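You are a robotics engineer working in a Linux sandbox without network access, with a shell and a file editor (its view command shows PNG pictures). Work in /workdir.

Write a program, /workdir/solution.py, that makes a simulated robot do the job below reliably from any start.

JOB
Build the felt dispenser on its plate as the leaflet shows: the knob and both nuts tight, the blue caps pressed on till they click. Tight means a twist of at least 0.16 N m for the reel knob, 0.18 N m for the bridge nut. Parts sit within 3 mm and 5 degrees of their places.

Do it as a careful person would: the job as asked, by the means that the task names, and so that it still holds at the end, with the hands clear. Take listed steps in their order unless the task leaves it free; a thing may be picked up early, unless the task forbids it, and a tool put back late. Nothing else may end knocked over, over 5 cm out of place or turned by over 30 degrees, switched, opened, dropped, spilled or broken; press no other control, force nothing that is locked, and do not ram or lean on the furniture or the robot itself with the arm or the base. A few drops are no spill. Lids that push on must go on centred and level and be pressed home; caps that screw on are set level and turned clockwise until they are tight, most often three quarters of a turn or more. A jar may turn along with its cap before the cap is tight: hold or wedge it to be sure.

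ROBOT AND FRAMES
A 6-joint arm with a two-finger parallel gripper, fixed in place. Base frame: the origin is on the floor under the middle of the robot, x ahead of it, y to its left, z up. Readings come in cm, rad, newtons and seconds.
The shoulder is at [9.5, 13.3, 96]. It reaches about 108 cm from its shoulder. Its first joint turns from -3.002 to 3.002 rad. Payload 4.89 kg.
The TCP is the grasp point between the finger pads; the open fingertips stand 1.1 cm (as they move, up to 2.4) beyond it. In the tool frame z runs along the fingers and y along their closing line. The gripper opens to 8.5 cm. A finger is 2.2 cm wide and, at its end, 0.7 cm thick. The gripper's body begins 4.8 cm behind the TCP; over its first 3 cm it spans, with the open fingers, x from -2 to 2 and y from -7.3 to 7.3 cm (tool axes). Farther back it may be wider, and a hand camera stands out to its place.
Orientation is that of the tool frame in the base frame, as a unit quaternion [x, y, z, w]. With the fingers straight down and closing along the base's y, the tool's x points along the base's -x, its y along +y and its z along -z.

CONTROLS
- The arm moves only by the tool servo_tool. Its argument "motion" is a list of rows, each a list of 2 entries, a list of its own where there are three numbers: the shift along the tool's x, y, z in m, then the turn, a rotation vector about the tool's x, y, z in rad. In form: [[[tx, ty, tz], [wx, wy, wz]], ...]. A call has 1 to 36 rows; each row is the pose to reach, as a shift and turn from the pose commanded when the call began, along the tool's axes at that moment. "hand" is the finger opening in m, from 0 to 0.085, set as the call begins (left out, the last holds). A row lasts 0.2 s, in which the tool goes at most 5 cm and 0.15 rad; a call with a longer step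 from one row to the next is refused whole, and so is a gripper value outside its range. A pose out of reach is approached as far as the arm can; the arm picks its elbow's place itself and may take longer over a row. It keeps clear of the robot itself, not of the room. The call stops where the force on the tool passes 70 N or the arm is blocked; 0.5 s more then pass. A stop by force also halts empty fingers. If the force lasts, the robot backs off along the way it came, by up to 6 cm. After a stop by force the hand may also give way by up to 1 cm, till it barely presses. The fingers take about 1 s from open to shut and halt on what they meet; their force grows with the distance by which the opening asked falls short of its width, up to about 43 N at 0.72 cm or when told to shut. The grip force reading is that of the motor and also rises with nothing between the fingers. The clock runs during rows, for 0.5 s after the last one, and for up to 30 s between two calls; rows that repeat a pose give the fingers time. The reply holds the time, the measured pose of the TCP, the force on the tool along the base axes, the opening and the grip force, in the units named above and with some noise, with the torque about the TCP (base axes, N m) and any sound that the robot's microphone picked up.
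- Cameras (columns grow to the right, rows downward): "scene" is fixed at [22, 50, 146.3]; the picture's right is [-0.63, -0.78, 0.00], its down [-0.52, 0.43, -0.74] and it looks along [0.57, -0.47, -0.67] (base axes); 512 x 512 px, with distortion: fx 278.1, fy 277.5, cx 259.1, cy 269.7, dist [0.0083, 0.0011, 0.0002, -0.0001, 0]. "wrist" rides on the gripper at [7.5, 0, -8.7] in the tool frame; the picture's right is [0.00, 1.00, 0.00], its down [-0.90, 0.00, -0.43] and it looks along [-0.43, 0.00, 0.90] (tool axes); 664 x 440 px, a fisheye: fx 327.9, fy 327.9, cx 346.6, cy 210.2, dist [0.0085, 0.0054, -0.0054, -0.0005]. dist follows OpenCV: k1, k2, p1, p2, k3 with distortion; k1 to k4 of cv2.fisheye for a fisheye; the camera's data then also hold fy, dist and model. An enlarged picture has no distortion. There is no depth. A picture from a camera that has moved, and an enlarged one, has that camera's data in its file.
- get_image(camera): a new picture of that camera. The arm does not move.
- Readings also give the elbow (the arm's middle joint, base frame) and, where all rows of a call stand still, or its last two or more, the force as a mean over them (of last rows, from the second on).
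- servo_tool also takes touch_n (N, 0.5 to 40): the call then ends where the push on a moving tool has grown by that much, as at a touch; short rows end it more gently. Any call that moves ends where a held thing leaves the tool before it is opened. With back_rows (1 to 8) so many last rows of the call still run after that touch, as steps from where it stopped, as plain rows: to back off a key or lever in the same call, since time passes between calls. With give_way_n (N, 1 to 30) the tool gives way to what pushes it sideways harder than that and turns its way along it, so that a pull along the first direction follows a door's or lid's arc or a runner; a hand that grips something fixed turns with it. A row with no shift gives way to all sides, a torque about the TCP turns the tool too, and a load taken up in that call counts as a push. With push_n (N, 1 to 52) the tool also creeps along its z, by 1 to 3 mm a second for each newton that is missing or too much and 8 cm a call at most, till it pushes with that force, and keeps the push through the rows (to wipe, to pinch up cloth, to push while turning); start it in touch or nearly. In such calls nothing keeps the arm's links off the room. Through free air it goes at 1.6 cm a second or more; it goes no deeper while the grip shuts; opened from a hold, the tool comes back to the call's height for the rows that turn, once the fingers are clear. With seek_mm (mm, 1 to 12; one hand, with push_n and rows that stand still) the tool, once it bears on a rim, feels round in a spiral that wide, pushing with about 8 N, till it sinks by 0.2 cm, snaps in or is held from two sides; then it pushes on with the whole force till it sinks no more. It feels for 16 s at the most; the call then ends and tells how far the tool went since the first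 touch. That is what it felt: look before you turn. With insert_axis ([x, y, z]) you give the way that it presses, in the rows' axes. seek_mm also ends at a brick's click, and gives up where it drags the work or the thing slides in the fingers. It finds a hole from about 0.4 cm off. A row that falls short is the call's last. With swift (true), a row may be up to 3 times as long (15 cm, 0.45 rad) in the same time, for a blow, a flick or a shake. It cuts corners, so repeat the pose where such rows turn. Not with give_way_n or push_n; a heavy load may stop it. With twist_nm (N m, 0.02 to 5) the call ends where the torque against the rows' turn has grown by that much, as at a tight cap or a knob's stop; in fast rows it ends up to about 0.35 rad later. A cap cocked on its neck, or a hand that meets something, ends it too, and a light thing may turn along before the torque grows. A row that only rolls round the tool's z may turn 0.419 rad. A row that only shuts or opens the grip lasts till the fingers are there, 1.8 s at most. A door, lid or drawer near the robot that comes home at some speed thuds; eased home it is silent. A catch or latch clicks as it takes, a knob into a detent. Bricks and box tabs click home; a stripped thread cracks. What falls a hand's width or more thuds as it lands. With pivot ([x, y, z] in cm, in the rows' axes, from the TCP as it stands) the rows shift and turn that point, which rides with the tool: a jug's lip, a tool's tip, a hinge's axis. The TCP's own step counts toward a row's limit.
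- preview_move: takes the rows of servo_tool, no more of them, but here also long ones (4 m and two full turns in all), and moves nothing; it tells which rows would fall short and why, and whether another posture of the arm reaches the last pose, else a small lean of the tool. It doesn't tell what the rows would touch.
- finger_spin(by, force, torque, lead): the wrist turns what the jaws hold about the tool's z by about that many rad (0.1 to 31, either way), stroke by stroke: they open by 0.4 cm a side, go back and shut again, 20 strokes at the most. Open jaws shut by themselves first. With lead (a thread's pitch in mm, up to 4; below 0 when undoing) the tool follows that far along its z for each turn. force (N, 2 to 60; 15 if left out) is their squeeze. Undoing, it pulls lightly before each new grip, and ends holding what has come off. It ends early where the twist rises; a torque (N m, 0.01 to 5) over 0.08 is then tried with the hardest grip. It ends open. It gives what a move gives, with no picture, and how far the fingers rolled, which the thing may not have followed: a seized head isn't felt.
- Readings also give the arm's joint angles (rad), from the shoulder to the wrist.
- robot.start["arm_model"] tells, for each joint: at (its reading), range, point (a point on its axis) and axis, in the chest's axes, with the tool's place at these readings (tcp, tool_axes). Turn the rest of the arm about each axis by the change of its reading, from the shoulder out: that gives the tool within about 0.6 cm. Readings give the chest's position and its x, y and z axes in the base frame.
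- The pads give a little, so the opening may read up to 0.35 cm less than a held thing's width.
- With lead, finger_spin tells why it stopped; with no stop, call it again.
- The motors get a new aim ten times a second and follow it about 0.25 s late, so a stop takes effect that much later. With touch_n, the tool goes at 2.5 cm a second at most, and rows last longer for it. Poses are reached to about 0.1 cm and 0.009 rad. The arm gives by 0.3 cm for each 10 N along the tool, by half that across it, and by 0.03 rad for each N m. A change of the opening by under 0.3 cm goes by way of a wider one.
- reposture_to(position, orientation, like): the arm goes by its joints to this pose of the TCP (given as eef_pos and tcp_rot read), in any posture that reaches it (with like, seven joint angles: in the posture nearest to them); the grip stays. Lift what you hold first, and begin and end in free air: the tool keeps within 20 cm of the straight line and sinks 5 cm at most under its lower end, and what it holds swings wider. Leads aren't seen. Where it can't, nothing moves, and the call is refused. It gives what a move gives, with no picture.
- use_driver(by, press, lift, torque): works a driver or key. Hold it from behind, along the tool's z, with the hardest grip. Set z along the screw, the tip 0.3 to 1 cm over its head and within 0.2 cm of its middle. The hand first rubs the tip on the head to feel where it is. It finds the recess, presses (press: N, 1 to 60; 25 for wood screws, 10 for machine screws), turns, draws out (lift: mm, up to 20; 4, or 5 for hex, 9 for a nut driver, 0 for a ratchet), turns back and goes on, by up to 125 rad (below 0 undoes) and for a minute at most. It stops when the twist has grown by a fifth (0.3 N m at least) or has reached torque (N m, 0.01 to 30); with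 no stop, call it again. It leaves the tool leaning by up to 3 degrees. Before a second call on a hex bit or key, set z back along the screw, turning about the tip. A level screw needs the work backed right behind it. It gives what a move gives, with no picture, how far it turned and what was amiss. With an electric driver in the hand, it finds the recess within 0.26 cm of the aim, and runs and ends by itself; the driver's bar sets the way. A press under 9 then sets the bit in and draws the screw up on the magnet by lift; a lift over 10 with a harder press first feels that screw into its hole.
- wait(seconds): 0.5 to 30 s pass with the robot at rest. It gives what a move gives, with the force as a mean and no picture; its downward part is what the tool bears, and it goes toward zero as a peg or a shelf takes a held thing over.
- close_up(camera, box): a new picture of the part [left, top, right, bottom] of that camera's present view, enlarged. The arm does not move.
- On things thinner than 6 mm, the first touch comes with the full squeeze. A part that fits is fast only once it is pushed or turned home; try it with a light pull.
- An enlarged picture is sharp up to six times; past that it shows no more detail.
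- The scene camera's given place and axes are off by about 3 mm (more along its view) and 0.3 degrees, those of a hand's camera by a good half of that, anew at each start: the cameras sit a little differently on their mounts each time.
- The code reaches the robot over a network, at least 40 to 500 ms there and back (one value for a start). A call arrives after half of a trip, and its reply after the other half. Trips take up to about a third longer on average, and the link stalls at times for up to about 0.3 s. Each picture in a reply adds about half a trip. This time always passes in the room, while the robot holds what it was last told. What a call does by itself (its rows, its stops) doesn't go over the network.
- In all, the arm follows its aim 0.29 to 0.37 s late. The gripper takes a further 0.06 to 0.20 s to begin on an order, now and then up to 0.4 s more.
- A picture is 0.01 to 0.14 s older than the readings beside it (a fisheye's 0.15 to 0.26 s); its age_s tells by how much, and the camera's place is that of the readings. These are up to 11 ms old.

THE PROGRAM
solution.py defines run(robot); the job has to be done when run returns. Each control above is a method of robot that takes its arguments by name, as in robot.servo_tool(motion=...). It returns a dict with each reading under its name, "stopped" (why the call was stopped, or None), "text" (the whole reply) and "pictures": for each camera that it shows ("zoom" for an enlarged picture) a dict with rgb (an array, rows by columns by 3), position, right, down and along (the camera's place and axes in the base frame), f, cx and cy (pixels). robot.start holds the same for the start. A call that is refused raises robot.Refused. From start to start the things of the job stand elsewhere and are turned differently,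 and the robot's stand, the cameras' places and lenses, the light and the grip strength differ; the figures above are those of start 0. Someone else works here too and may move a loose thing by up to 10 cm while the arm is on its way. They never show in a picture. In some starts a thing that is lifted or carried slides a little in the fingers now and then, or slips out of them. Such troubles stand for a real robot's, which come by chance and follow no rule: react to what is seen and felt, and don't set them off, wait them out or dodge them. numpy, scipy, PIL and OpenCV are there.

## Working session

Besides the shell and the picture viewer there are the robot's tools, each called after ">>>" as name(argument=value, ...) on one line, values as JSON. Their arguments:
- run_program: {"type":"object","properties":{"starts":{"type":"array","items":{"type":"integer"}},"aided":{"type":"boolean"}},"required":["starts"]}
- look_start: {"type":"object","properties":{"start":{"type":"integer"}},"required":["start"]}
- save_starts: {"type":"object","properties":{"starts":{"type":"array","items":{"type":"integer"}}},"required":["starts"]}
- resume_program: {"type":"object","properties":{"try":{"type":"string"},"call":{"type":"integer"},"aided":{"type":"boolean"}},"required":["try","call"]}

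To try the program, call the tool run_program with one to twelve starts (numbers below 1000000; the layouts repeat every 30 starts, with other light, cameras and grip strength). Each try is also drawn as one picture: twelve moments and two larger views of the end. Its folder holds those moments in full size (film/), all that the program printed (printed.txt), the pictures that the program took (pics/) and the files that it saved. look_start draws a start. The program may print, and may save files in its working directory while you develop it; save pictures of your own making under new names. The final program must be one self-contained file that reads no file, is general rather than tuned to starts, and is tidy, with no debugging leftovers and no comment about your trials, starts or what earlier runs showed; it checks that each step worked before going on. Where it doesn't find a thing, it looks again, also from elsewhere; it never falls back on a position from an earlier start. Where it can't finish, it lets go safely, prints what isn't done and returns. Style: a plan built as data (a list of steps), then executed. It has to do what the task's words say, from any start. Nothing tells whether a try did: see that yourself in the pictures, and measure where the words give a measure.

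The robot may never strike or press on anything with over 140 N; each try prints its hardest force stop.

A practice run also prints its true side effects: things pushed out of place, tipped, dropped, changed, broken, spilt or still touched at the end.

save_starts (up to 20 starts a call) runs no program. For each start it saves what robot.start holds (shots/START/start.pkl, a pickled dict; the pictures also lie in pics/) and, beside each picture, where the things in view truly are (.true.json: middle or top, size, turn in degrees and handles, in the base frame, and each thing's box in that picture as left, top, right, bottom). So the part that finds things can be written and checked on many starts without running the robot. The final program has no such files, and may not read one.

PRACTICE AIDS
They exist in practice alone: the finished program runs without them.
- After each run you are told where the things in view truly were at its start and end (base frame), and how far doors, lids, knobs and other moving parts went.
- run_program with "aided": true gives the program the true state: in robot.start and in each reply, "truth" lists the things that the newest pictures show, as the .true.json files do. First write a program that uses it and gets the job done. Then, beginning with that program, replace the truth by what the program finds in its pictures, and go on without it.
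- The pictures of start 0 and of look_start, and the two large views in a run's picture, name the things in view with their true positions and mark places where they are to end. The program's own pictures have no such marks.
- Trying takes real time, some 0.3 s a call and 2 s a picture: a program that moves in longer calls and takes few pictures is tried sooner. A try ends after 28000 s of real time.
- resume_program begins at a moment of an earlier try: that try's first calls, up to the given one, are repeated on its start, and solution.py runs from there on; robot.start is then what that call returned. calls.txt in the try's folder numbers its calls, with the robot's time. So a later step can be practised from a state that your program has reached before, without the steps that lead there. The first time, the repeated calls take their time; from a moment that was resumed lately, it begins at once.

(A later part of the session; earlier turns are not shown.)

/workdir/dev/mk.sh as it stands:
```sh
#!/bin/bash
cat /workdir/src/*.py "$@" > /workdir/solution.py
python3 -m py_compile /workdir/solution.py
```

```bash
cd /workdir && cat src/60_cell.py src/70_plan.py
```

```text
# --------------------------------------------------------------------------
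# The work cell: what stands where, and how the hand gets about
# --------------------------------------------------------------------------

class Unfinished(Exception):
    """The job cannot be carried on."""


class Lost(Exception):
    """The part has left the fingers."""


SURVEY_STATIONS = [(-42, -3), (-42, 20), (-14, 20), (14, 20), (42, 20), (42, -3), (14, -3), (-14, -3)]
# Looks at the plate: place along it, distance, heading against the bench's, pitch.
PLATE_LOOKS = [(0, 42, 0, 0), (-6, 20, 0, 0), (-2, 28, -1.3, 0.3), (8, 22, -1.3, 0),
               (6, 22, 0, 0.4), (3, 28, 1.3, 0.3), (4, 24, 2.1, 0)]
# Looks at a part: heading against the bench's, pitch.
PART_LOOKS = [(0, 0), (-1.0, 0.3), (1.0, 0.3), (0, -0.45), (-2.1, 0.2), (2.1, 0.2), (0, -0.7)]
KNOWN, SURE, FAINT = 2.0, 0.6, 0.42  # scores of sightings


class Cell:
    def __init__(self, arm):
        self.arm = arm
        self.plate = None
        self.fixed = np.zeros((0, 3))
        self.loose = []
        self.built = []

    @property
    def level(self):
        return self.plate.p[2] - PLATE_ABOVE_BENCH

    def explore(self):
        """Finds the plate, the leaflet and the parts, and calibrates the hand camera."""
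        arm = self.arm
        self.plate = self.find_plate_roughly()
        self.heading = wrap(self.plate.yaw + np.pi / 2)
        self.frame = self.plate.shifted([0, 0, -PLATE_ABOVE_BENCH])
        pictures = [self.survey_view(self.frame([*at, 0])).picture for at in SURVEY_STATIONS]
        self.bench = BenchMap([View(picture) for picture in pictures], self.frame)
        leaflet = self.bench.leaflet()
        DBG("leaflet", leaflet and self.frame.inv()(leaflet.p).round(1), leaflet and round(wrap(leaflet.yaw - self.frame.yaw), 2))
        self.leaflet = leaflet_points(leaflet) if leaflet else np.zeros((0, 3))
        self.fixed = np.vstack([skin(plate_solids(self.plate)), self.leaflet])
        self.measure_plate()
        self.fixed = np.vstack([skin(plate_solids(self.plate)), self.leaflet])
        for picture in pictures:
            self.take_in(View(picture, arm.mount), forget=False)
        DBG("loose", [(s.kind.name, round(s.score, 2)) for s in self.loose])

    def find_plate_roughly(self):
        """Tries the scene camera, then the hand camera from several places."""
        arm = self.arm
        view = View(arm.robot.start["pictures"]["scene"])
        middle = find_bench(view)
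        facing = bearing(arm.tcp.p if middle is None else middle)
        for turn in (None, 0.0, 0.5, -0.5, 1.0, -1.0):
            if turn is not None:
                point = rot_z(facing + turn) @ [65, 0, BENCH_HEIGHT_GUESS]
                self.travel(arm.viewpoint(point, 50, facing + turn), opening=8.5)
                view = arm.wide_view()
                middle = find_bench(view)
            plate = None if middle is None else find_plate(view, middle)
            if plate:
                return plate if plate.R[:2, 1] @ plate.p[:2] > 0 else plate.nudged([0, 0, 0, 0, 0, np.pi])
        raise Unfinished("the plate was not found")

    def measure_plate(self):
        arm, pictures = self.arm, []
        for along, distance, turn, pitch in PLATE_LOOKS:
            point = self.frame([along, 0, PLATE_ABOVE_BENCH + 1.5])
            self.travel(arm.viewpoint(point, distance, self.heading + turn, pitch))
            pictures.append(arm.close_view(point, 0.45 * distance).picture)
            if len(pictures) == 1:
                rough = find_plate(View(pictures[0]), self.plate.p) or self.plate
                fits = [fit_plate(pictures, rough.nudged([0, 0, 0, 0, 0, flip]), arm.mount,
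                                  (0.8, 0.4, 0.2, 0.1), False) for flip in (0, np.pi)]
                self.plate = max(fits, key=lambda fit: fit[2])[0]
        self.plate, arm.mount, share = fit_plate(pictures, self.plate, arm.mount, (0.2, 0.1, 0.05, 0.03), True)
        DBG("plate", self.plate.p.round(3), round(self.plate.yaw, 4), arm.mount.p.round(3), Rotation.from_matrix(arm.mount.R).as_rotvec().round(4), round(share, 2))
        if share < 0.55:
            raise Unfinished("the plate's posts could not be made out")

    def obstacles(self, without=None):
        things = self.built + [thing for thing in self.loose if not (without and overlap(thing, without))]
        return np.vstack([self.fixed, skin([solid for thing in things for solid in thing.solids])])

    def allows(self, pose):
        """Whether the arm can take up a pose; it must not lean out past the bench's ends, where walls may be."""
        reach, (left, right) = self.arm.reach, self.bench.ends
        leans_out = pose.R[2, 2] > -0.98 and not left + 3 < self.frame.inv()(reach.wrist(pose))[0] < right - 3
        return reach.spare(pose) > 0 and abs(wrist_turn(pose)) < WRIST_RANGE and not leans_out

    def route(self, goal, boxes, step, extra):
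        """Poses that lead up, across and down to a goal, only as high as the things on the way demand."""
        start, reach, points = self.arm.tcp, self.arm.reach, self.obstacles()
        if len(points):
            floor = self.level + max([1.0] + [thing.kind.height for thing in self.loose]) + 0.8
        else:
            floor = BENCH_HEIGHT_GUESS + LEAFLET_HEIGHT + 6
        way, heights = [start] + between(start, goal, step / 2, 0.065), []
        for pose in way:
            lowest = (hand_corners(boxes) @ pose.R[2]).min()
            height = max(floor - lowest, min(start.p[2], goal.p[2]))
            while clearance(reach.limited(Pose([*pose.p[:2], height], pose.R)), boxes, points) < 1.2:
                height += 0.5
            heights.append(height + extra)
        apart = abs(np.arange(len(way))[:, None] - np.arange(len(way)))
        heights = (np.array(heights) - np.maximum(apart - 2, 0) * 0.45 * step).max(1)
        heights = np.maximum(heights, np.maximum(start.p[2] - apart[0] * 0.45 * step,
                                                 goal.p[2] - apart[-1] * 0.45 * step))
        way = [Pose([*pose.p[:2], height], pose.R) for pose, height in zip(way, heights)]
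        rising = way[:1] * 2 if way[0].p[2] > start.p[2] + 0.1 else []
        sinking = [way[-1], goal] if way[-1].p[2] > goal.p[2] + 0.1 else []
        return rising, way[2:-1:2] + way[-1:] + sinking

    def travel(self, goal, load=None, opening=None):
        """Goes to a pose; `load` is what the hand holds."""
        arm, step = self.arm, 3.0 if load else 4.2
        boxes = np.vstack([hand_boxes(arm.opening), hand_boxes(arm.opening if opening is None else opening)])
        if load:
            shape = load.pose(np.vstack(load.kind.solids))
            boxes = np.vstack([boxes, (shape[:, 0].min(), shape[:, 0].max(), 0,
                                       abs(shape[:, 1]).max(), shape[:, 2].max())])
        for extra in (0, 8):
            rising, across = self.route(goal, boxes, step, extra)
            if rising and opening is not None and opening > arm.opening + 0.2:
                arm.move(*rising, rest=0)
                rising = []
            arm.move(*rising, *across, step=1.05 * step, opening=opening)
            if load and not arm.holds(load.width):
                raise Lost
            if not arm.reply["stopped"]:
                return
        raise Unfinished("the arm's way is blocked")

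    def view_from(self, pose, point, radius):
        self.travel(pose, opening=8.5)
        return self.arm.close_view(point, radius)

    def survey_view(self, point, turn=0.0):
        return self.view_from(self.arm.viewpoint(point, 45, self.heading + turn), point, 19)

    def viewpoints(self, thing, distance):
        """Tool poses from which to look at a part, each with how clear its sight is."""
        points = self.obstacles(without=thing)
        poses = [self.arm.viewpoint(thing.middle, distance, self.heading + turn, pitch) for turn, pitch in PART_LOOKS]
        return [(sight(thing, pose, points), pose) for pose in poses
                if self.allows(pose) and clearance(pose, hand_boxes(8.5), points) > 1.5]

    def known_solids(self, loose):
        """The plate's posts and feet, the parts built in, and these loose ones."""
        return plate_solids(self.plate)[1:] + [solid for thing in self.built + loose for solid in thing.solids]

    def wanted(self):
        done = [thing.kind for thing in self.built]
        return [kind for kind in KINDS if done.count(kind) < sum(step.kind is kind for step in PLAN)]

    def take_in(self, view, forget=True):
        """Brings the list of loose parts up to date with a picture; gives those that it shows."""
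        colour = bench_colour(view)
        if colour is None:
            return []
        hidden = self.known_solids([thing for thing in self.loose if not thing.standing]) + plate_solids(self.plate)[:1]
        colours = Colours(view, colour, hidden)
        found = []
        for kind in self.wanted():
            for seen in colours.find(kind, self.level):
                if seen.score > 0.25 and self.bench.depth_inside(seen.pose.p) > 0:
                    pose, share = fit_part([view], kind, seen.pose, resting_freedom(kind, seen.pose),
                                           (0.15, 0.07, 0.04), hidden)
                    if share > (0.42 if seen.score > 0.6 else 0.62):
                        found.append(Sighting(kind, pose, share * seen.score**0.25))
        found = distinct(found)
        if forget:
            def in_sight(thing):
                uv = view.project(np.vstack(thing.solids))
                return view.inside(uv, 8).all() and sample(colours.known, uv).mean() > 0.8
            kept = [old for old in self.loose if not in_sight(old) and not any(overlap(old, new) for new in found)]
            self.loose = found + kept
        else:
            self.loose = distinct(self.loose + found)
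        return found

    def note(self, thing):
        self.loose = [thing] + [other for other in self.loose if not overlap(thing, other)]
        return thing

    def find(self, kind):
        """A fresh sighting of a loose part of this kind."""
        near = self.frame.p
        for old in sorted((thing for thing in self.loose if thing.kind is kind), key=lambda s: -s.score):
            seen, near = self.look_again(old), old.middle
            if seen:
                return seen
        DBG("lost", kind.name)
        seen = self.search(kind, near)
        if not seen:
            raise Unfinished(f"no {kind.name} was found")
        return seen

    def look_again(self, old):
        """The part that was last seen so, as it is now; or None."""
        looks = self.viewpoints(old, 32)
        if looks and old.standing and abs(old.pose.p[2] - self.level) < 0.5:
            view = self.view_from(max(looks, key=lambda look: look[0])[1], old.middle, 12.5)
            seen = [thing for thing in self.take_in(view) if thing.kind is old.kind]
            if seen:
                return min(seen, key=lambda thing: np.linalg.norm(thing.middle - old.middle))
        self.loose = [thing for thing in self.loose if thing is not old]
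        seen = self.examine(old)
        if seen.kind.ends and seen.pose.R[:, 2] @ old.pose.R[:, 2] < -0.5:
            seen = seen.end_for_end
        return self.note(seen) if seen.score > FAINT else None

    def examine(self, rough):
        """Looks closely at a spot from two sides, for a part in any position."""
        def worth(pair):
            eyes = [unit(pose(CAMERA_ON_TOOL.p) - rough.middle) for _, pose in pair]
            return pair[0][0] + pair[1][0] + 2 * min(np.linalg.norm(eyes[0] - eyes[1]), 0.7)

        pair = max(itertools.combinations(self.viewpoints(rough, 26), 2), key=worth, default=None)
        if pair is None:
            return rough._replace(score=0.0)
        views = [self.view_from(pose, rough.middle, max(rough.kind.radius + 3, 7)) for _, pose in pair]
        hidden = self.known_solids([thing for thing in self.lookalikes(rough.kind) if not overlap(thing, rough)])
        levels = [self.level] + [self.plate.p[2]] * self.over_plate(rough.middle, 2.0)
        seen = fit_fallen(views, rough, levels, hidden, self.plate)
        DBG(" examined", rough.kind.name, self.plate.inv()(rough.middle).round(1), round(rough.score, 2), "->", self.plate.inv()(seen.middle).round(1), "tilt %.2f" % seen.pose.tilt, round(seen.score, 2))
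        return seen

    def over_plate(self, point, margin):
        return bool(np.all(abs(self.plate.inv()(point)[:2]) < np.array(PLATE_HALF) + margin))

    def lookalikes(self, kind):
        return [thing for thing in self.loose if thing.score > SURE and alike(thing.kind, kind)]

    def suspects(self, view, kind, others):
        """Spots in a survey picture, apart from these other parts, where a part of this kind may be."""
        standing = [thing._replace(score=thing.score + 0.3) for thing in self.take_in(view) if thing.kind is kind]
        outlines = Outlines(view, kind, self.known_solids(others) + [self.leaflet] * bool(len(self.leaflet)))
        spots = [self.plate([x, y, 0]) for x in (-11.4, -3.8, 3.8, 11.4) for y in (-5.5, 0, 5.5)]
        spots += [spot for spot in self.bench_spots(7.0) if not self.over_plate(spot, -4.0)]
        return standing + [guess for spot in spots if view.inside(view.project(spot), -20)
                           for guess in outlines.guesses(spot, 4.0, False)[:1] if guess.score > 0.25]

    def bench_spots(self, pitch):
        every = int(pitch / BenchMap.CELL)
        spots = self.bench.points[::every, ::every].reshape(-1, 3) * [1, 1, 0] + up(self.level)
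        return np.array([spot for spot in spots if self.bench.depth_inside(spot) > -2])

    def search(self, kind, near):
        """Finds one more part of this kind, be it fallen, first near a point and then all over; or None."""
        ruled_out = [thing for thing in self.loose if thing.kind is kind]
        others = self.lookalikes(kind)
        stations = [self.frame([*at, 0]) for at in SURVEY_STATIONS]
        best = Sighting(kind, self.frame, 0.0)
        for places, turn in (([np.r_[near[:2], self.level]], 0.0), (stations, 0.0), (stations, 1.3), (stations, -1.3)):
            suspects = [thing for place in places
                        for thing in self.suspects(self.survey_view(place, turn), kind, others)]
            fresh = [thing for thing in distinct(suspects) if not any(overlap(thing, other) for other in ruled_out)]
            for suspect in fresh[:2 + len(places)]:
                ruled_out.append(suspect)
                best = max(best, self.examine(suspect), key=lambda thing: thing.score)
                if best.score > SURE:
                    break
            if best.score > (SURE if len(places) == 1 else FAINT):
                return self.note(best._replace(score=KNOWN))
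        return None

    def way_out(self, thing):
        """The level shift that frees a part which reaches under the plate."""
        shape = self.plate.inv()(np.vstack(thing.solids))
        depth = np.array(PLATE_HALF) + 0.3 - abs(shape[:, :2])
        under = depth[(depth > 0).all(1)]
        if not len(under) or shape[(depth > 0).all(1), 2].max() > -0.7:
            return np.zeros(3)
        axis = under.max(0).argmin()
        return self.plate.R[:, axis] * np.sign(shape[:, axis].mean()) * (under[:, axis].max() + 0.5)


def sight(thing, tool, points):
    """From 0 to 1: how wide of obstacle points the hand camera's line of sight to a part runs."""
    ray, offsets = unit(tool(CAMERA_ON_TOOL.p) - thing.middle), points - thing.middle
    wide = np.linalg.norm(np.cross(offsets[offsets @ ray > 1.0], ray), axis=1).min(initial=9.0)
    return min(wide / (min(thing.kind.radius, 1.5) + 0.3), 1.0)


def resting_freedom(kind, pose):
    """How a part may shift and turn, in its own axes, while it rests as it does."""
    vertical = abs(pose.R[2]).round()
    return np.r_[0.3 * (1 - vertical), 0.3 * vertical * [1, 1, kind.period > 0]]


def overlap(a, b):
    reach = max(min(thing.kind.radius, 2.0 if thing.kind.period > 2 else 9) for thing in (a, b))
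    return np.linalg.norm((a.middle - b.middle)[:2]) < reach + 0.5


def distinct(sightings):
    """Of sightings that claim the same spot, the best."""
    kept = []
    for sighting in sorted(sightings, key=lambda s: -s.score):
        if not any(overlap(sighting, other) for other in kept):
            kept.append(sighting)
    return kept
# --------------------------------------------------------------------------
# The plan
# --------------------------------------------------------------------------

# panel: of the leaflet; place: on the plate; seat: height of the part's foot there; entry: height
# at which it meets its post; turn: its direction on the plate; finish: what makes it fast;
# torque: the twist (N m) that it is screwed to.
Step = namedtuple("Step", "panel kind place seat entry turn finish torque", defaults=(None, None, None))


def onto(panel, kind, post, seat, **more):
    return Step(panel, kind, POSTS[post].at, seat, POSTS[post].height, **more)


PLAN = [
    onto(2, RATCHET, "spindle", 0.0),
    onto(3, PAWL, "pawl pin", 0.0, turn=np.radians(162.8)),
    onto(4, FLANGE, "spindle", 2.0),
    onto(5, FELT, "spindle", 2.3),
    onto(6, FLANGE, "spindle", 4.6),
    onto(7, KNOB, "spindle", 7.2, finish="screw", torque=0.235),
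    onto(8, PINCH, "front axle", 1.9),
    onto(8, KNURLED, "rear axle", 1.9),
    onto(9, SPACER, "rear stud", 0.0),
    onto(9, SPACER, "front stud", 0.0),
    Step(10, BAR, (5.5, 0.0), 5.0, POSTS["rear stud"].height, turn=np.pi / 2),
    onto(11, NUT, "rear stud", 6.2, finish="screw", torque=0.245),
    onto(11, NUT, "front stud", 6.2, finish="screw", torque=0.245),
    onto(12, GUIDE, "rear guide axle", 1.9),
    onto(12, GUIDE, "right guide axle", 1.9),
    onto(13, CAP, "rear guide axle", 5.0, finish="press"),
    onto(13, CAP, "right guide axle", 5.0, finish="press"),
]


# --------------------------------------------------------------------------
# Grips
# --------------------------------------------------------------------------

FINGER_GAP = 1.2
GAPS = (FINGER_GAP, 0.7)
ALL_ROUND = np.arange(72) * np.pi / 36
PITCHES = (0, 0.12, 0.24, 0.36, 0.48, 0.6, -0.12, -0.24, -0.36, -0.48)
# The hand clears the bench between these pitches, which lie a quarter turn apart.
PITCH_LIMITS = (0.6 - np.pi / 2, 0.6)

# width: what the fingers close on; gap: how much wider they stand before; heading, pitch: of the
# tool; along, rise: of the pads from their usual place; turning: whether it is to stand the part up.
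Grip = namedtuple("Grip", "width heading pitch along rise gap turning", defaults=(0.0, 0.0, 0.0, FINGER_GAP, False))
Held = namedtuple("Held", "kind pose width")


def standoff(kind):
    return kind.height - kind.tips + 3.5


def finger_room(width, gap=FINGER_GAP):
    """The boxes that the hand fills from open to shut."""
    return np.vstack([hand_boxes(width)[:4], hand_boxes(width + gap)])


def grip_pose(thing, grip):
    """The tool's pose for taking hold of a part; it leans along with a part that leans."""
    if thing.lying:
        return lying_grip_pose(thing, grip)
    pad = rot_z(grip.heading) @ [grip.along, 0, thing.kind.tips + grip.rise + 0.6 + 0.6 * abs(grip.pitch)]
    lean = rot_of(unit(np.cross(up(1), thing.pose.R[:, 2])) * thing.pose.tilt)
    return Pose(thing.pose.p, lean) * backed(tool_pose(pad, grip.heading, grip.pitch), tip_reach(grip.width) - 0.6)


def lying_grip_pose(thing, grip):
    """A grip whose fingertips clear the bench both now and after the part has been turned."""
    kind, shape, (ahead, aside, _) = thing.kind, np.vstack(thing.solids), rot_z(grip.heading).T
    pad = thing.pose(up(kind.height / 2 + (kind.tips / 2 if grip.turning else 0.9 * (kind is PAWL))))
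    pad += grip.along * ahead - ((pad - thing.middle) @ aside) * aside
    tips = backed(tool_pose(pad, grip.heading, grip.pitch), -0.9)
    for turn in (0, -np.sign(grip.pitch) * min(thing.pose.tilt, np.pi / 2) * grip.turning):
        way = np.sin(turn) * ahead + up(np.cos(turn))
        margin = kind.tips - 0.15 if way @ thing.pose.R[:, 2] > 0.7 else 0.25
        lowest = (shape @ way).min() + margin + 1.1 * abs(np.sin(grip.pitch + turn))
        tips = tips.shifted(max(lowest - tips.p @ way, 0) * way)
    return backed(tips, tip_reach(grip.width))


def fit_to_install(step, thing, grip):
    """Whether a part held so can go straight to its place."""
    off_centre = grip.along or grip.rise or not thing.standing
    return not (thing.lying or grip.pitch or abs(grip.along) > 3 or step.finish and off_centre)


def plain_grips(step, thing):
    """Ways to take a part as it is: their costs, the grips, and the headings that suit them."""
    kind, both = thing.kind, np.array([0, np.pi])
    alongs = (0, -1.5, 1.5, -3, 3, -5.5, 5.5) if kind is BAR else (0, -0.5, 0.5)
    if kind is SPACER and thing.lying:
        alongs = (0, -0.8, 0.8, -1.6, 1.6)
    rises = {0, 0 if thing.lying else float(np.clip(kind.height - kind.tips - 1.0, 0, 0.8))}
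    if thing.lying and not thing.upside_down:
        axis = bearing(thing.pose.R[:, 2])
        holds = [(kind.width, axis + both, alongs), (kind.height, axis + np.pi / 2 + both, (0, -0.5, 0.5))]
    else:
        holds = [(kind.width, thing.pose.yaw + both if kind is BAR else ALL_ROUND, alongs)]
    for width, headings, alongs in holds:
        for way in itertools.product(PITCHES, alongs, rises, GAPS):
            grip = Grip(width, 0.0, *way)
            cost = (0.2 * (not fit_to_install(step, thing, grip)) + 0.25 * thing.lying + 0.4 * abs(grip.pitch)
                    + 0.2 * grip.rise + 0.15 * abs(grip.along) / alongs[-1] + 0.3 * (FINGER_GAP - grip.gap))
            yield cost, grip, headings


def turning_grips(thing):
    """The same for grips that give a lying part a quarter turn toward upright."""
    for pitch, gap in itertools.product(PITCH_LIMITS, GAPS) if thing.lying else ():
        headings = ALL_ROUND if thing.upside_down else [bearing(thing.pose.R[:, 2]) + np.pi * (pitch > 0)]
        yield 0.3 * (FINGER_GAP - gap), Grip(thing.kind.width, 0.0, pitch, gap=gap, turning=True), headings


def resting_pitch(held):
    """The tool's pitch at which the held part can be put down: upright if the hand allows, else lying."""
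    x, y, z = held.pose.R[:, 2]
    pitch = np.arctan2(-x, -z) if abs(y) < 0.7 else 0.0
    while not PITCH_LIMITS[0] - 0.15 < pitch < PITCH_LIMITS[1] + 0.15:
        pitch -= np.sign(pitch) * np.pi / 2
    return float(np.clip(pitch, *PITCH_LIMITS))
```

```bash
cd /workdir && cat src/80_handler.py src/90_builder.py
```

```text
# --------------------------------------------------------------------------
# Taking, carrying and laying down parts
# --------------------------------------------------------------------------

class Handler:
    def __init__(self, robot):
        self.robot = robot
        self.arm = Arm(robot)
        self.cell = Cell(self.arm)
        self.held = None
        self.turnovers = Counter()  # how often a part that has fallen may yet be turned over

    def seat_of(self, step):
        return self.cell.plate * Pose([*step.place, step.seat], rot_z(step.turn or 0.0))

    def best_placing(self, step, in_hand, points):
        """The roomiest tool pose that seats a part with this pose in the hand, and its rating."""
        seat, boxes = self.seat_of(step), finger_room(step.kind.width)
        boxes = boxes[boxes[:, 2] > 0] if step.kind is RATCHET else boxes
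        least_turn = -0.5 if step.finish == "screw" else -WRIST_RANGE
        turns = np.arange(0, 2 * np.pi - 0.01, np.pi / 36 if step.turn is None else step.kind.period)
        poses = [seat.nudged([0, 0, 0, 0, 0, turn]) * in_hand.inv() for turn in turns]
        rated = [(min(clearance(pose, boxes, points), 0.5)
                  - 0.1 * abs(wrap(heading_of(pose) - self.cell.heading)), pose)
                 for pose in poses if least_turn <= wrist_turn(pose) <= WRIST_RANGE]
        return max(rated, key=lambda r: r[0], default=(-9, None))

    def room_for(self, thing, grip, points, slack=0.0):
        """How clear of other things a hand, slimmer by `slack`, stays in a grip; 0 if the arm cannot take it up."""
        pose, boxes = grip_pose(thing, grip), finger_room(grip.width, grip.gap)
        if (grip.pitch < -0.5 and abs(wrist_turn(pose)) > 1.7
                or not all(self.cell.allows(pose.shifted(up(z))) for z in (0, 3))
                or pose(hand_corners(boxes))[:, 2].min() < self.cell.level + 0.12):
            return 0.0
        boxes = boxes + slack * np.array([1, -1, 0, -1, -1])
        room = clearance(pose, boxes, points)
        if room > 0.1 and (grip.pitch or not thing.standing):
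            start = backed(pose, standoff(thing.kind))
            room = min([room] + [clearance(start.shifted(up(z)), boxes, points) for z in (2, 4, 6)])
        return room

    def plan_grip(self, step, thing, failed, slack=0.0):
        """The plainest grip that leaves the hand room, unlike those that have failed; or None."""
        all_points = self.cell.obstacles(without=thing)
        points = all_points[np.hypot(*(all_points - thing.middle)[:, :2].T) < 35]
        best = (-9, None)
        for cost, way, headings in sorted([*turning_grips(thing), *plain_grips(step, thing)], key=lambda c: c[0]):
            if best[0] > 0.5 - cost:
                break
            for heading in headings:
                grip = way._replace(heading=heading)
                rating = 0.6 - cost - 0.03 * abs(wrap(heading - bearing(thing.middle)))
                rating -= 0.6 * sum(old.pitch == grip.pitch and abs(wrap(old.heading - heading)) < 0.3 for old in failed)
                if thing.kind is KNOB and thing.standing:
                    rating += 0.04 * np.cos(6 * (heading - thing.pose.yaw)) - 0.04
                room = self.room_for(thing, grip, points, slack) if rating > best[0] else 0.0
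                rating += min(room - 0.6, 0)
                if room > 0.1 and rating > best[0] and thing.kind is PAWL and fit_to_install(step, thing, grip):
                    arm_in_sight = np.cos(heading - thing.pose.yaw) < -0.6
                    in_hand = grip_pose(thing, grip).inv() * thing.pose
                    rating += self.best_placing(step, in_hand, all_points)[0] - 0.6 + 0.25 * arm_in_sight
                if room > 0.1 and rating > best[0]:
                    best = (rating, grip)
        DBG("grip", thing.kind.name, self.cell.plate.inv()(thing.middle)[:2].round(1), round(best[0] - 2 * slack, 2), best[1] and np.round(best[1], 2), "" if thing.standing else "TILT %.1f" % thing.pose.tilt)
        return best[1]

    def take(self, thing, grip):
        """Takes hold of a loose part and draws it out; False if that did not work."""
        arm, cell, kind, goal = self.arm, self.cell, thing.kind, grip_pose(thing, grip)
        cell.travel(arm.reach.limited(backed(goal, standoff(kind))), opening=grip.width + grip.gap)
        seen = thing
        if sight(thing, arm.tcp, cell.obstacles(without=thing)) > 0.5:
            view = arm.close_view(thing.middle, max(kind.radius, kind.height / 2) + 1.2)
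            seen = Sighting(kind, *fit_part([view], kind, thing.pose, resting_freedom(kind, thing.pose)))
            DBG(" near", (seen.middle - thing.middle)[:2].round(2), round(seen.score, 2))
            if seen.score < (0.4 if thing.standing else 0.3):
                return False
            if self.turnovers[kind.name] and shows_foot(view, seen):
                self.turnovers[kind.name] -= 1
                cell.note(seen.end_for_end._replace(score=KNOWN))
                return False
        goal = seen.pose * thing.pose.inv() * goal
        if not self.close_on(seen, goal, grip):
            return False
        cell.loose = [other for other in cell.loose if other.kind is not kind or not overlap(other, thing)]
        out = cell.way_out(seen)
        if out.any():
            goal = goal.shifted(out + up(0.1))
            arm.move(goal, step=0.5, rest=0, touch_n=15)
        if grip.pitch or not thing.standing:
            arm.move(backed(goal, standoff(kind)), step=2.0, rest=0)
        self.check_hold()
        return True

    def close_on(self, thing, goal, grip):
        """Feels its way down to a grip and shuts the fingers; backs off if they meet something else."""
        arm, kind = self.arm, thing.kind
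        if not arm.move(backed(goal, standoff(kind) - 2.5), goal, step=0.5, rest=1, touch_n=10)["stopped"]:
            arm.home_in(goal, 0.08, 2)
            arm.set_fingers(0)
            middle = arm.tcp.inv()(thing.middle)
            DBG(" closed", arm.opening, arm.reply["gripper_force"], middle.round(2), arm.force)
            if abs(arm.opening - grip.width) < 0.3:
                self.held = Held(kind, (arm.tcp.inv() * thing.pose).shifted([0, -middle[1], 0]), grip.width)
                return True
            arm.set_fingers(max(grip.width + grip.gap, arm.opening + 0.4))
        DBG(" missed", (arm.tcp.p - goal.p).round(2))
        arm.move(backed(goal, standoff(kind)))
        return False

    def check_hold(self):
        if not self.arm.holds(self.held.width):
            raise Lost

    def look_at_held(self):
        """Measures how the part sits in the hand; False if it cannot be made out."""
        arm, (kind, in_hand, width) = self.arm, self.held
        view = arm.close_view((arm.tcp * in_hand)(up(kind.height / 2)), min(kind.radius, 4.5) + 1.2)
        freedom = [0.3, 0.3, 0.3, 0.05, 0.05, 0.3 * (kind.period > 0)]
        pose, share = fit_part([view], kind, arm.tcp * in_hand, freedom)
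        if share < 0.8:
            pads = Pose(up(tip_reach(width) - 0.6))
            for x, z, turn in itertools.product((0, -0.4, 0.4), (0, -0.5, 0.5), (0, -0.12, 0.12)):
                start = arm.tcp * pads.nudged([x, 0, z, 0, turn, 0]) * pads.inv() * in_hand
                other, met = fit_part([view], kind, start, freedom)
                if met > share + 0.03:
                    pose, share = other, met
        seen = arm.tcp.inv() * pose
        DBG("   held", (seen.p - in_hand.p).round(2), np.degrees(Rotation.from_matrix(seen.R @ in_hand.R.T).as_rotvec()).round(1), round(share, 2), arm.opening)
        if share < 0.55:
            return False
        self.held = self.held._replace(pose=seen)
        return True

    def let_go(self):
        arm, held = self.arm, self.held
        self.held = None
        arm.set_fingers(held.width + FINGER_GAP)
        arm.move(arm.tcp.shifted(up(standoff(held.kind))))

    def free_place(self):
        """The held part as it could rest on the bench: as upright as the grip allows, and easy to take again."""
        arm, cell, held = self.arm, self.cell, self.held
        points, spots = cell.obstacles(), cell.bench_spots(2.0)
        away = np.hypot(*(spots - arm.reach.base)[:, :2].T)
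        spots = spots[(away > 42) & (away < 84)]
        room = np.minimum(cKDTree(points[:, :2]).query(spots[:, :2])[0],
                          [cell.bench.depth_inside(spot) - 4 for spot in spots])
        rating = np.minimum(room - held.kind.radius, 5) - 0.05 * np.linalg.norm(spots - arm.tcp.p, axis=1)
        for spot, turn in itertools.product(spots[np.argsort(-rating)], (0, 1.2, -1.2)):
            tool = tool_pose([0, 0, 0], bearing(spot) + turn, resting_pitch(held))
            part = Sighting(held.kind, resting(held.kind, tool.R @ held.pose.R, spot), KNOWN)
            goal = part.pose * held.pose.inv()
            next_grips = (way._replace(heading=heading) for _, way, headings in turning_grips(part)
                          for heading in headings)
            if (cell.allows(goal.shifted(up(4))) and clearance(goal, finger_room(held.width), points) > 1.0
                    and (not part.lying or any(self.room_for(part, grip, points) > 0.6 for grip in next_grips))):
                return part
        raise Unfinished(f"there is no room to put the {held.kind.name} down")

    def set_aside(self):
        part = self.free_place()
        goal = part.pose * self.held.pose.inv()
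        DBG(" aside", self.cell.plate.inv()(part.middle).round(1), round(resting_pitch(self.held), 2), "tilt %.2f" % part.pose.tilt)
        self.cell.travel(goal.shifted(up(1.5)), self.held)
        self.arm.move(goal.shifted(up(-1.0)), step=0.3, rest=0, touch_n=4)
        DBG(" laid", (self.arm.tcp.p - goal.p).round(2))
        self.let_go()
        self.cell.note(part)

    def fetch(self, step):
        """Ends with the step's part upright in the hand."""
        failed = []
        for _ in range(16):
            thing = self.cell.find(step.kind)
            grip = self.plan_grip(step, thing, failed) or self.plan_grip(step, thing, failed, slack=0.45)
            if grip is None:
                break
            if not self.take(thing, grip):
                failed.append(grip)
            elif fit_to_install(step, thing, grip):
                return
            else:
                self.set_aside()
                failed = []
        raise Unfinished(f"the {step.kind.name} could not be picked up")
# --------------------------------------------------------------------------
# Building
# --------------------------------------------------------------------------

THREAD_PITCH_MM = 1.25
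THREAD_LENGTH = 0.75
SEATED = 0.2


class Builder(Handler):
    def bring(self, step):
        """Brings the held part over its post; False if it sits too badly in the hand for that."""
        goal = self.best_placing(step, self.held.pose, self.cell.obstacles())[1]
        if goal is None:
            return False
        above = up(step.entry - step.seat)
        self.cell.travel(goal.shifted(above + up(1.0)), self.held)
        if not self.look_at_held() or (goal * self.held.pose).tilt > (0.04 if step.finish else 0.06):
            return False
        goal = self.aim(step).shifted(above + up(0.4))
        self.arm.move(goal, rest=1)
        self.arm.home_in(goal, 0.07, 2)
        DBG(" hover", round(heading_of(goal) - self.cell.heading, 2), (self.arm.tcp.p - goal.p).round(2))
        self.check_hold()
        return True

    def aim(self, step):
        """The tool's pose, turned as little as may be from the present one, that seats the held part."""
        held, seat, tool = self.held.pose, self.seat_of(step), self.arm.tcp
        part = tool * held
        turn = wrap(part.yaw - seat.yaw, step.kind.period) if step.turn is not None else 0.0
        goal = tool_pose(tool.p, heading_of(tool) - turn)
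        if (goal * held).tilt > 0.012:
            return Pose(seat.p, rot_z(part.yaw - turn)) * held.inv()
        return goal.shifted(seat.p - (goal * held).p)

    def lower(self, step):
        """Lowers the part over its post, feeling for the way where it is caught."""
        arm, goal = self.arm, self.aim(step)
        for spiral in (0, 2, 3, 4):
            if spiral:
                arm.follow([arm.tcp] * 10, push_n=10, seek_mm=spiral)
                DBG(" seek", (arm.tcp.p - goal.p).round(2), arm.force, TEXT(arm.reply))
            if not spiral or arm.tcp.p[2] - goal.p[2] > SEATED:
                arm.move(goal.shifted(up(-0.15)), step=0.35, rest=0, touch_n=14 if spiral else 10)
                DBG(" down", (arm.tcp.p - goal.p).round(2), arm.force, bool(arm.reply["stopped"]))
            self.check_hold()
            if SEATED < arm.tcp.p[2] - goal.p[2] < 1.0 and self.look_at_held():
                goal.p[2] = self.aim(step).p[2]
            if arm.tcp.p[2] - goal.p[2] < SEATED:
                return True
        return False

    def press(self, step):
        """Sets a cap on its axle and pushes, ever harder, until it clicks."""
        arm = self.arm
        arm.heard = ""
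        self.lower(step)
        for force in (20, 30, 42):
            if "snap" in arm.heard:
                break
            arm.follow([arm.tcp] * 8, push_n=force)
            DBG(" press", arm.force, TEXT(arm.reply))
            self.check_hold()
        return "snap" in arm.heard

    def start_thread(self, step):
        """Turns the part onto its thread under a light push, until it withstands a light pull."""
        arm, seat = self.arm, self.seat_of(step)

        def turned_by(angle):
            turns = np.linspace(0, angle, int(abs(angle) / 0.13) + 2)[1:]
            return [seat.nudged([0, 0, 0, 0, 0, turn]) * seat.inv() * arm.tcp for turn in turns]

        for _ in range(3):
            goal = self.aim(step)
            arm.move(goal, step=0.25, rest=0, touch_n=6)
            DBG(" touch", (arm.tcp.p - goal.p).round(2), arm.force)
            self.check_hold()
            angle = min(wrist_turn(arm.tcp) + WRIST_RANGE, 2.6)
            arm.follow(turned_by(-angle), push_n=6)
            DBG(" turn", round(angle, 2), round(arm.tcp.p[2] - goal.p[2], 2), arm.force, TEXT(arm.reply))
            self.check_hold()
            low = arm.tcp
            arm.move(low.shifted(up(0.55)), step=0.3, rest=2)
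            DBG(" pull", round(arm.tcp.p[2] - low.p[2], 2), arm.force)
            self.check_hold()
            if arm.tcp.p[2] - low.p[2] < 0.12:
                return True
            arm.follow(turned_by(angle))
        return False

    def screw(self, step):
        """Screws a part down until it is tight."""
        arm, kind = self.arm, step.kind
        if not self.start_thread(step):
            return False
        arm.set_fingers(kind.width + FINGER_GAP)
        rolled = 2.0
        for _ in range(6):
            left = max(THREAD_LENGTH - rolled / (2 * np.pi) * THREAD_PITCH_MM / 10, 0)
            part = Sighting(kind, self.seat_of(step).shifted(up(left)), 1.0)
            arm.home_in(grip_pose(part, Grip(kind.width, heading_of(arm.tcp))), 0.07, 2)
            reply = arm.note(self.robot.finger_spin(by=30, torque=step.torque, lead=THREAD_PITCH_MM, force=15))
            DBG(" spin", (arm.tcp.p - grip_pose(part, Grip(kind.width, 0)).p + up(left)).round(2), arm.opening, TEXT(reply))
            self.check_hold()
            rolled += reply["fingers rolled"]
            if reply["stopped"]:
                felt = re.search(r"at about ([\d.]+) N m", reply["stopped"])
                if "torque asked for" in reply["stopped"] or felt and float(felt[1]) >= 0.88 * step.torque:
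                    return True
        return False

    def inspect(self, step, from_here):
        """The step's part as it is seen on its post, or None."""
        arm, cell, kind, seat = self.arm, self.cell, step.kind, self.seat_of(step)
        middle = seat(up(kind.height / 2))
        rises = np.arange(0, step.entry - step.seat + 0.3, 0.4)
        turns = {KNOB.name: np.arange(4) * np.pi / 12, PAWL.name: (0, -0.15, 0.15)}.get(kind.name, (0,))
        best = Sighting(kind, seat, 0.0)
        for side in (None, 0.0, -1.2, 1.2)[not from_here:]:
            if side is not None:
                cell.travel(arm.viewpoint(middle, 22, cell.heading + side), opening=8.5)
            view = arm.close_view(middle, min(kind.radius, 5) + 1.2 + (side is not None) * rises[-1] / 3)
            for rise, turn in itertools.product(rises, turns):
                pose, share = fit_part([view], kind, seat.nudged([0, 0, rise, 0, 0, turn]),
                                       [0.04, 0.04, 0.3, 0, 0, 0.3 * (kind.period > 0)])
                if share > best.score and -SEATED - 0.1 < pose.p[2] - seat.p[2] < rise + 0.5:
                    best = Sighting(kind, pose, share)
                if best.score > 0.8:
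                    break
            DBG(" check", (seat.inv() * best.pose).p.round(2), round(np.degrees(wrap(best.pose.yaw - seat.yaw)), 1), round(best.score, 2))
            if best.score > (0.55 if self.in_place(step, best) else 0.7):
                break
        return best if best.score > (0.45 if self.in_place(step, best) else 0.55) else None

    def in_place(self, step, thing):
        miss = self.seat_of(step).inv() * thing.pose
        return miss.p[2] < SEATED + 0.05 and (step.turn is None or abs(wrap(miss.yaw, step.kind.period)) < 0.035)

    def retake(self, step, thing):
        """Takes hold again of a part that is on its post but not yet right."""
        kind, seat = step.kind, self.seat_of(step)
        grip = Grip(kind.width, seat.yaw + np.pi)
        in_hand = grip_pose(Sighting(kind, seat, 1.0), grip).inv() * seat
        goal = self.best_placing(step, in_hand, self.cell.obstacles())[1].shifted(up(thing.pose.p[2] - seat.p[2]))
        self.cell.built.append(thing)
        self.cell.travel(backed(goal, standoff(kind)), opening=grip.width + grip.gap)
        self.cell.built.pop()
        return self.close_on(thing, goal, grip)

    def attempt(self, step, on_post):
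        """One try at getting the step's part in place and fast; True if it felt so."""
        if on_post:
            if not self.retake(step, on_post):
                return False
        else:
            self.fetch(step)
            for _ in range(3):
                if self.bring(step):
                    break
                self.set_aside()
                self.fetch(step)
            else:
                raise Unfinished(f"the {step.kind.name} could not be held straight")
        done = {None: self.lower, "screw": self.screw, "press": self.press}[step.finish](step)
        DBG(" done", done)
        self.let_go()
        return done

    def carry_out(self, step):
        on_post = None
        for _ in range(6):
            try:
                done = self.attempt(step, on_post)
            except Lost:
                DBG(" LOST at", self.cell.frame.inv()(self.arm.tcp.p).round(1), self.arm.opening, TEXT(self.arm.reply))
                done, self.held = False, None
                self.turnovers[step.kind.name] = 2
            last_place = self.arm.tcp.p
            on_post = self.inspect(step, done)
            if not on_post:
                self.cell.search(step.kind, last_place)
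            elif self.in_place(step, on_post) and (done or not step.finish):
                self.cell.built.append(on_post._replace(pose=self.seat_of(step)))
                return
        raise Unfinished(f"the {step.kind.name} could not be put in its place")

    def withdraw(self):
        """Lays down what is still held, and lifts the hand clear."""
        arm = self.arm
        if self.held:
            try:
                entry = max(post.height for post in POSTS.values())
                arm.move(arm.tcp.shifted(up(entry)), step=0.5, touch_n=10)
                self.set_aside()
            except (Lost, Unfinished):
                arm.set_fingers(arm.opening + FINGER_GAP)
        arm.move(arm.tcp.shifted(up(12)))


def run(robot):
    builder = Builder(robot)
    try:
        builder.cell.explore()
        for step in PLAN:
            SNAP(builder)
            builder.carry_out(step)
        print("The felt dispenser is built.")
    except (Unfinished, robot.Refused) as reason:
        DBG("Unfinished", reason)
        left = PLAN[len(builder.cell.built):]
        print(f"Stopped: {reason}. Not done:", ", ".join(f"{step.kind.name} (panel {step.panel})" for step in left))
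    builder.withdraw()
```

```bash
cd /workdir && rm -rf old/src_023 && cp -r src old/src_023 && dev/mk.sh dev/dbg.py dev/e3.py && ls runs | tail -15 && cat dev/r3.py
```

```text
021_start41
021_start42
021_start47
021_start58
021_start88
022_start10
022_start12
022_start17
022_start19
022_start2
022_start21
022_start27
022_start4
022_start6
022_start9
import sys,glob,re
tot={}
for d in sorted(glob.glob(f'/workdir/runs/{sys.argv[1]}_*')):
    print('==',d.split('/')[-1]); cur=None
    for l in open(d+'/dbg.txt'):
        m=re.match(r'\[(\d+) (\d+)s\] +(\S+)(.*)',l.rstrip())
        if not m:
            if 'Error' in l: print(l)
            continue
        c,t,k,rest=m.groups()
        if k=='DROP': cur=[c+rest,'']
        elif cur and k in('examined','grip','missed','aside','LOST','lost'): cur[1]+=k[0]
        elif k=='RESULT':
            ok='OK' in rest; tot[ok]=tot.get(ok,0)+1
            if cur and ok and cur[1] in('Leg','Lega','L','Leeg','Leega','Leegag','Leegaga'): pass
            else: print('  ',cur and cur[0],'|',cur and re.sub(r'e{5,}',lambda m:'e*%d '%len(m[0]),cur[1]),'|',c,rest)
            cur=None
print(tot)
```

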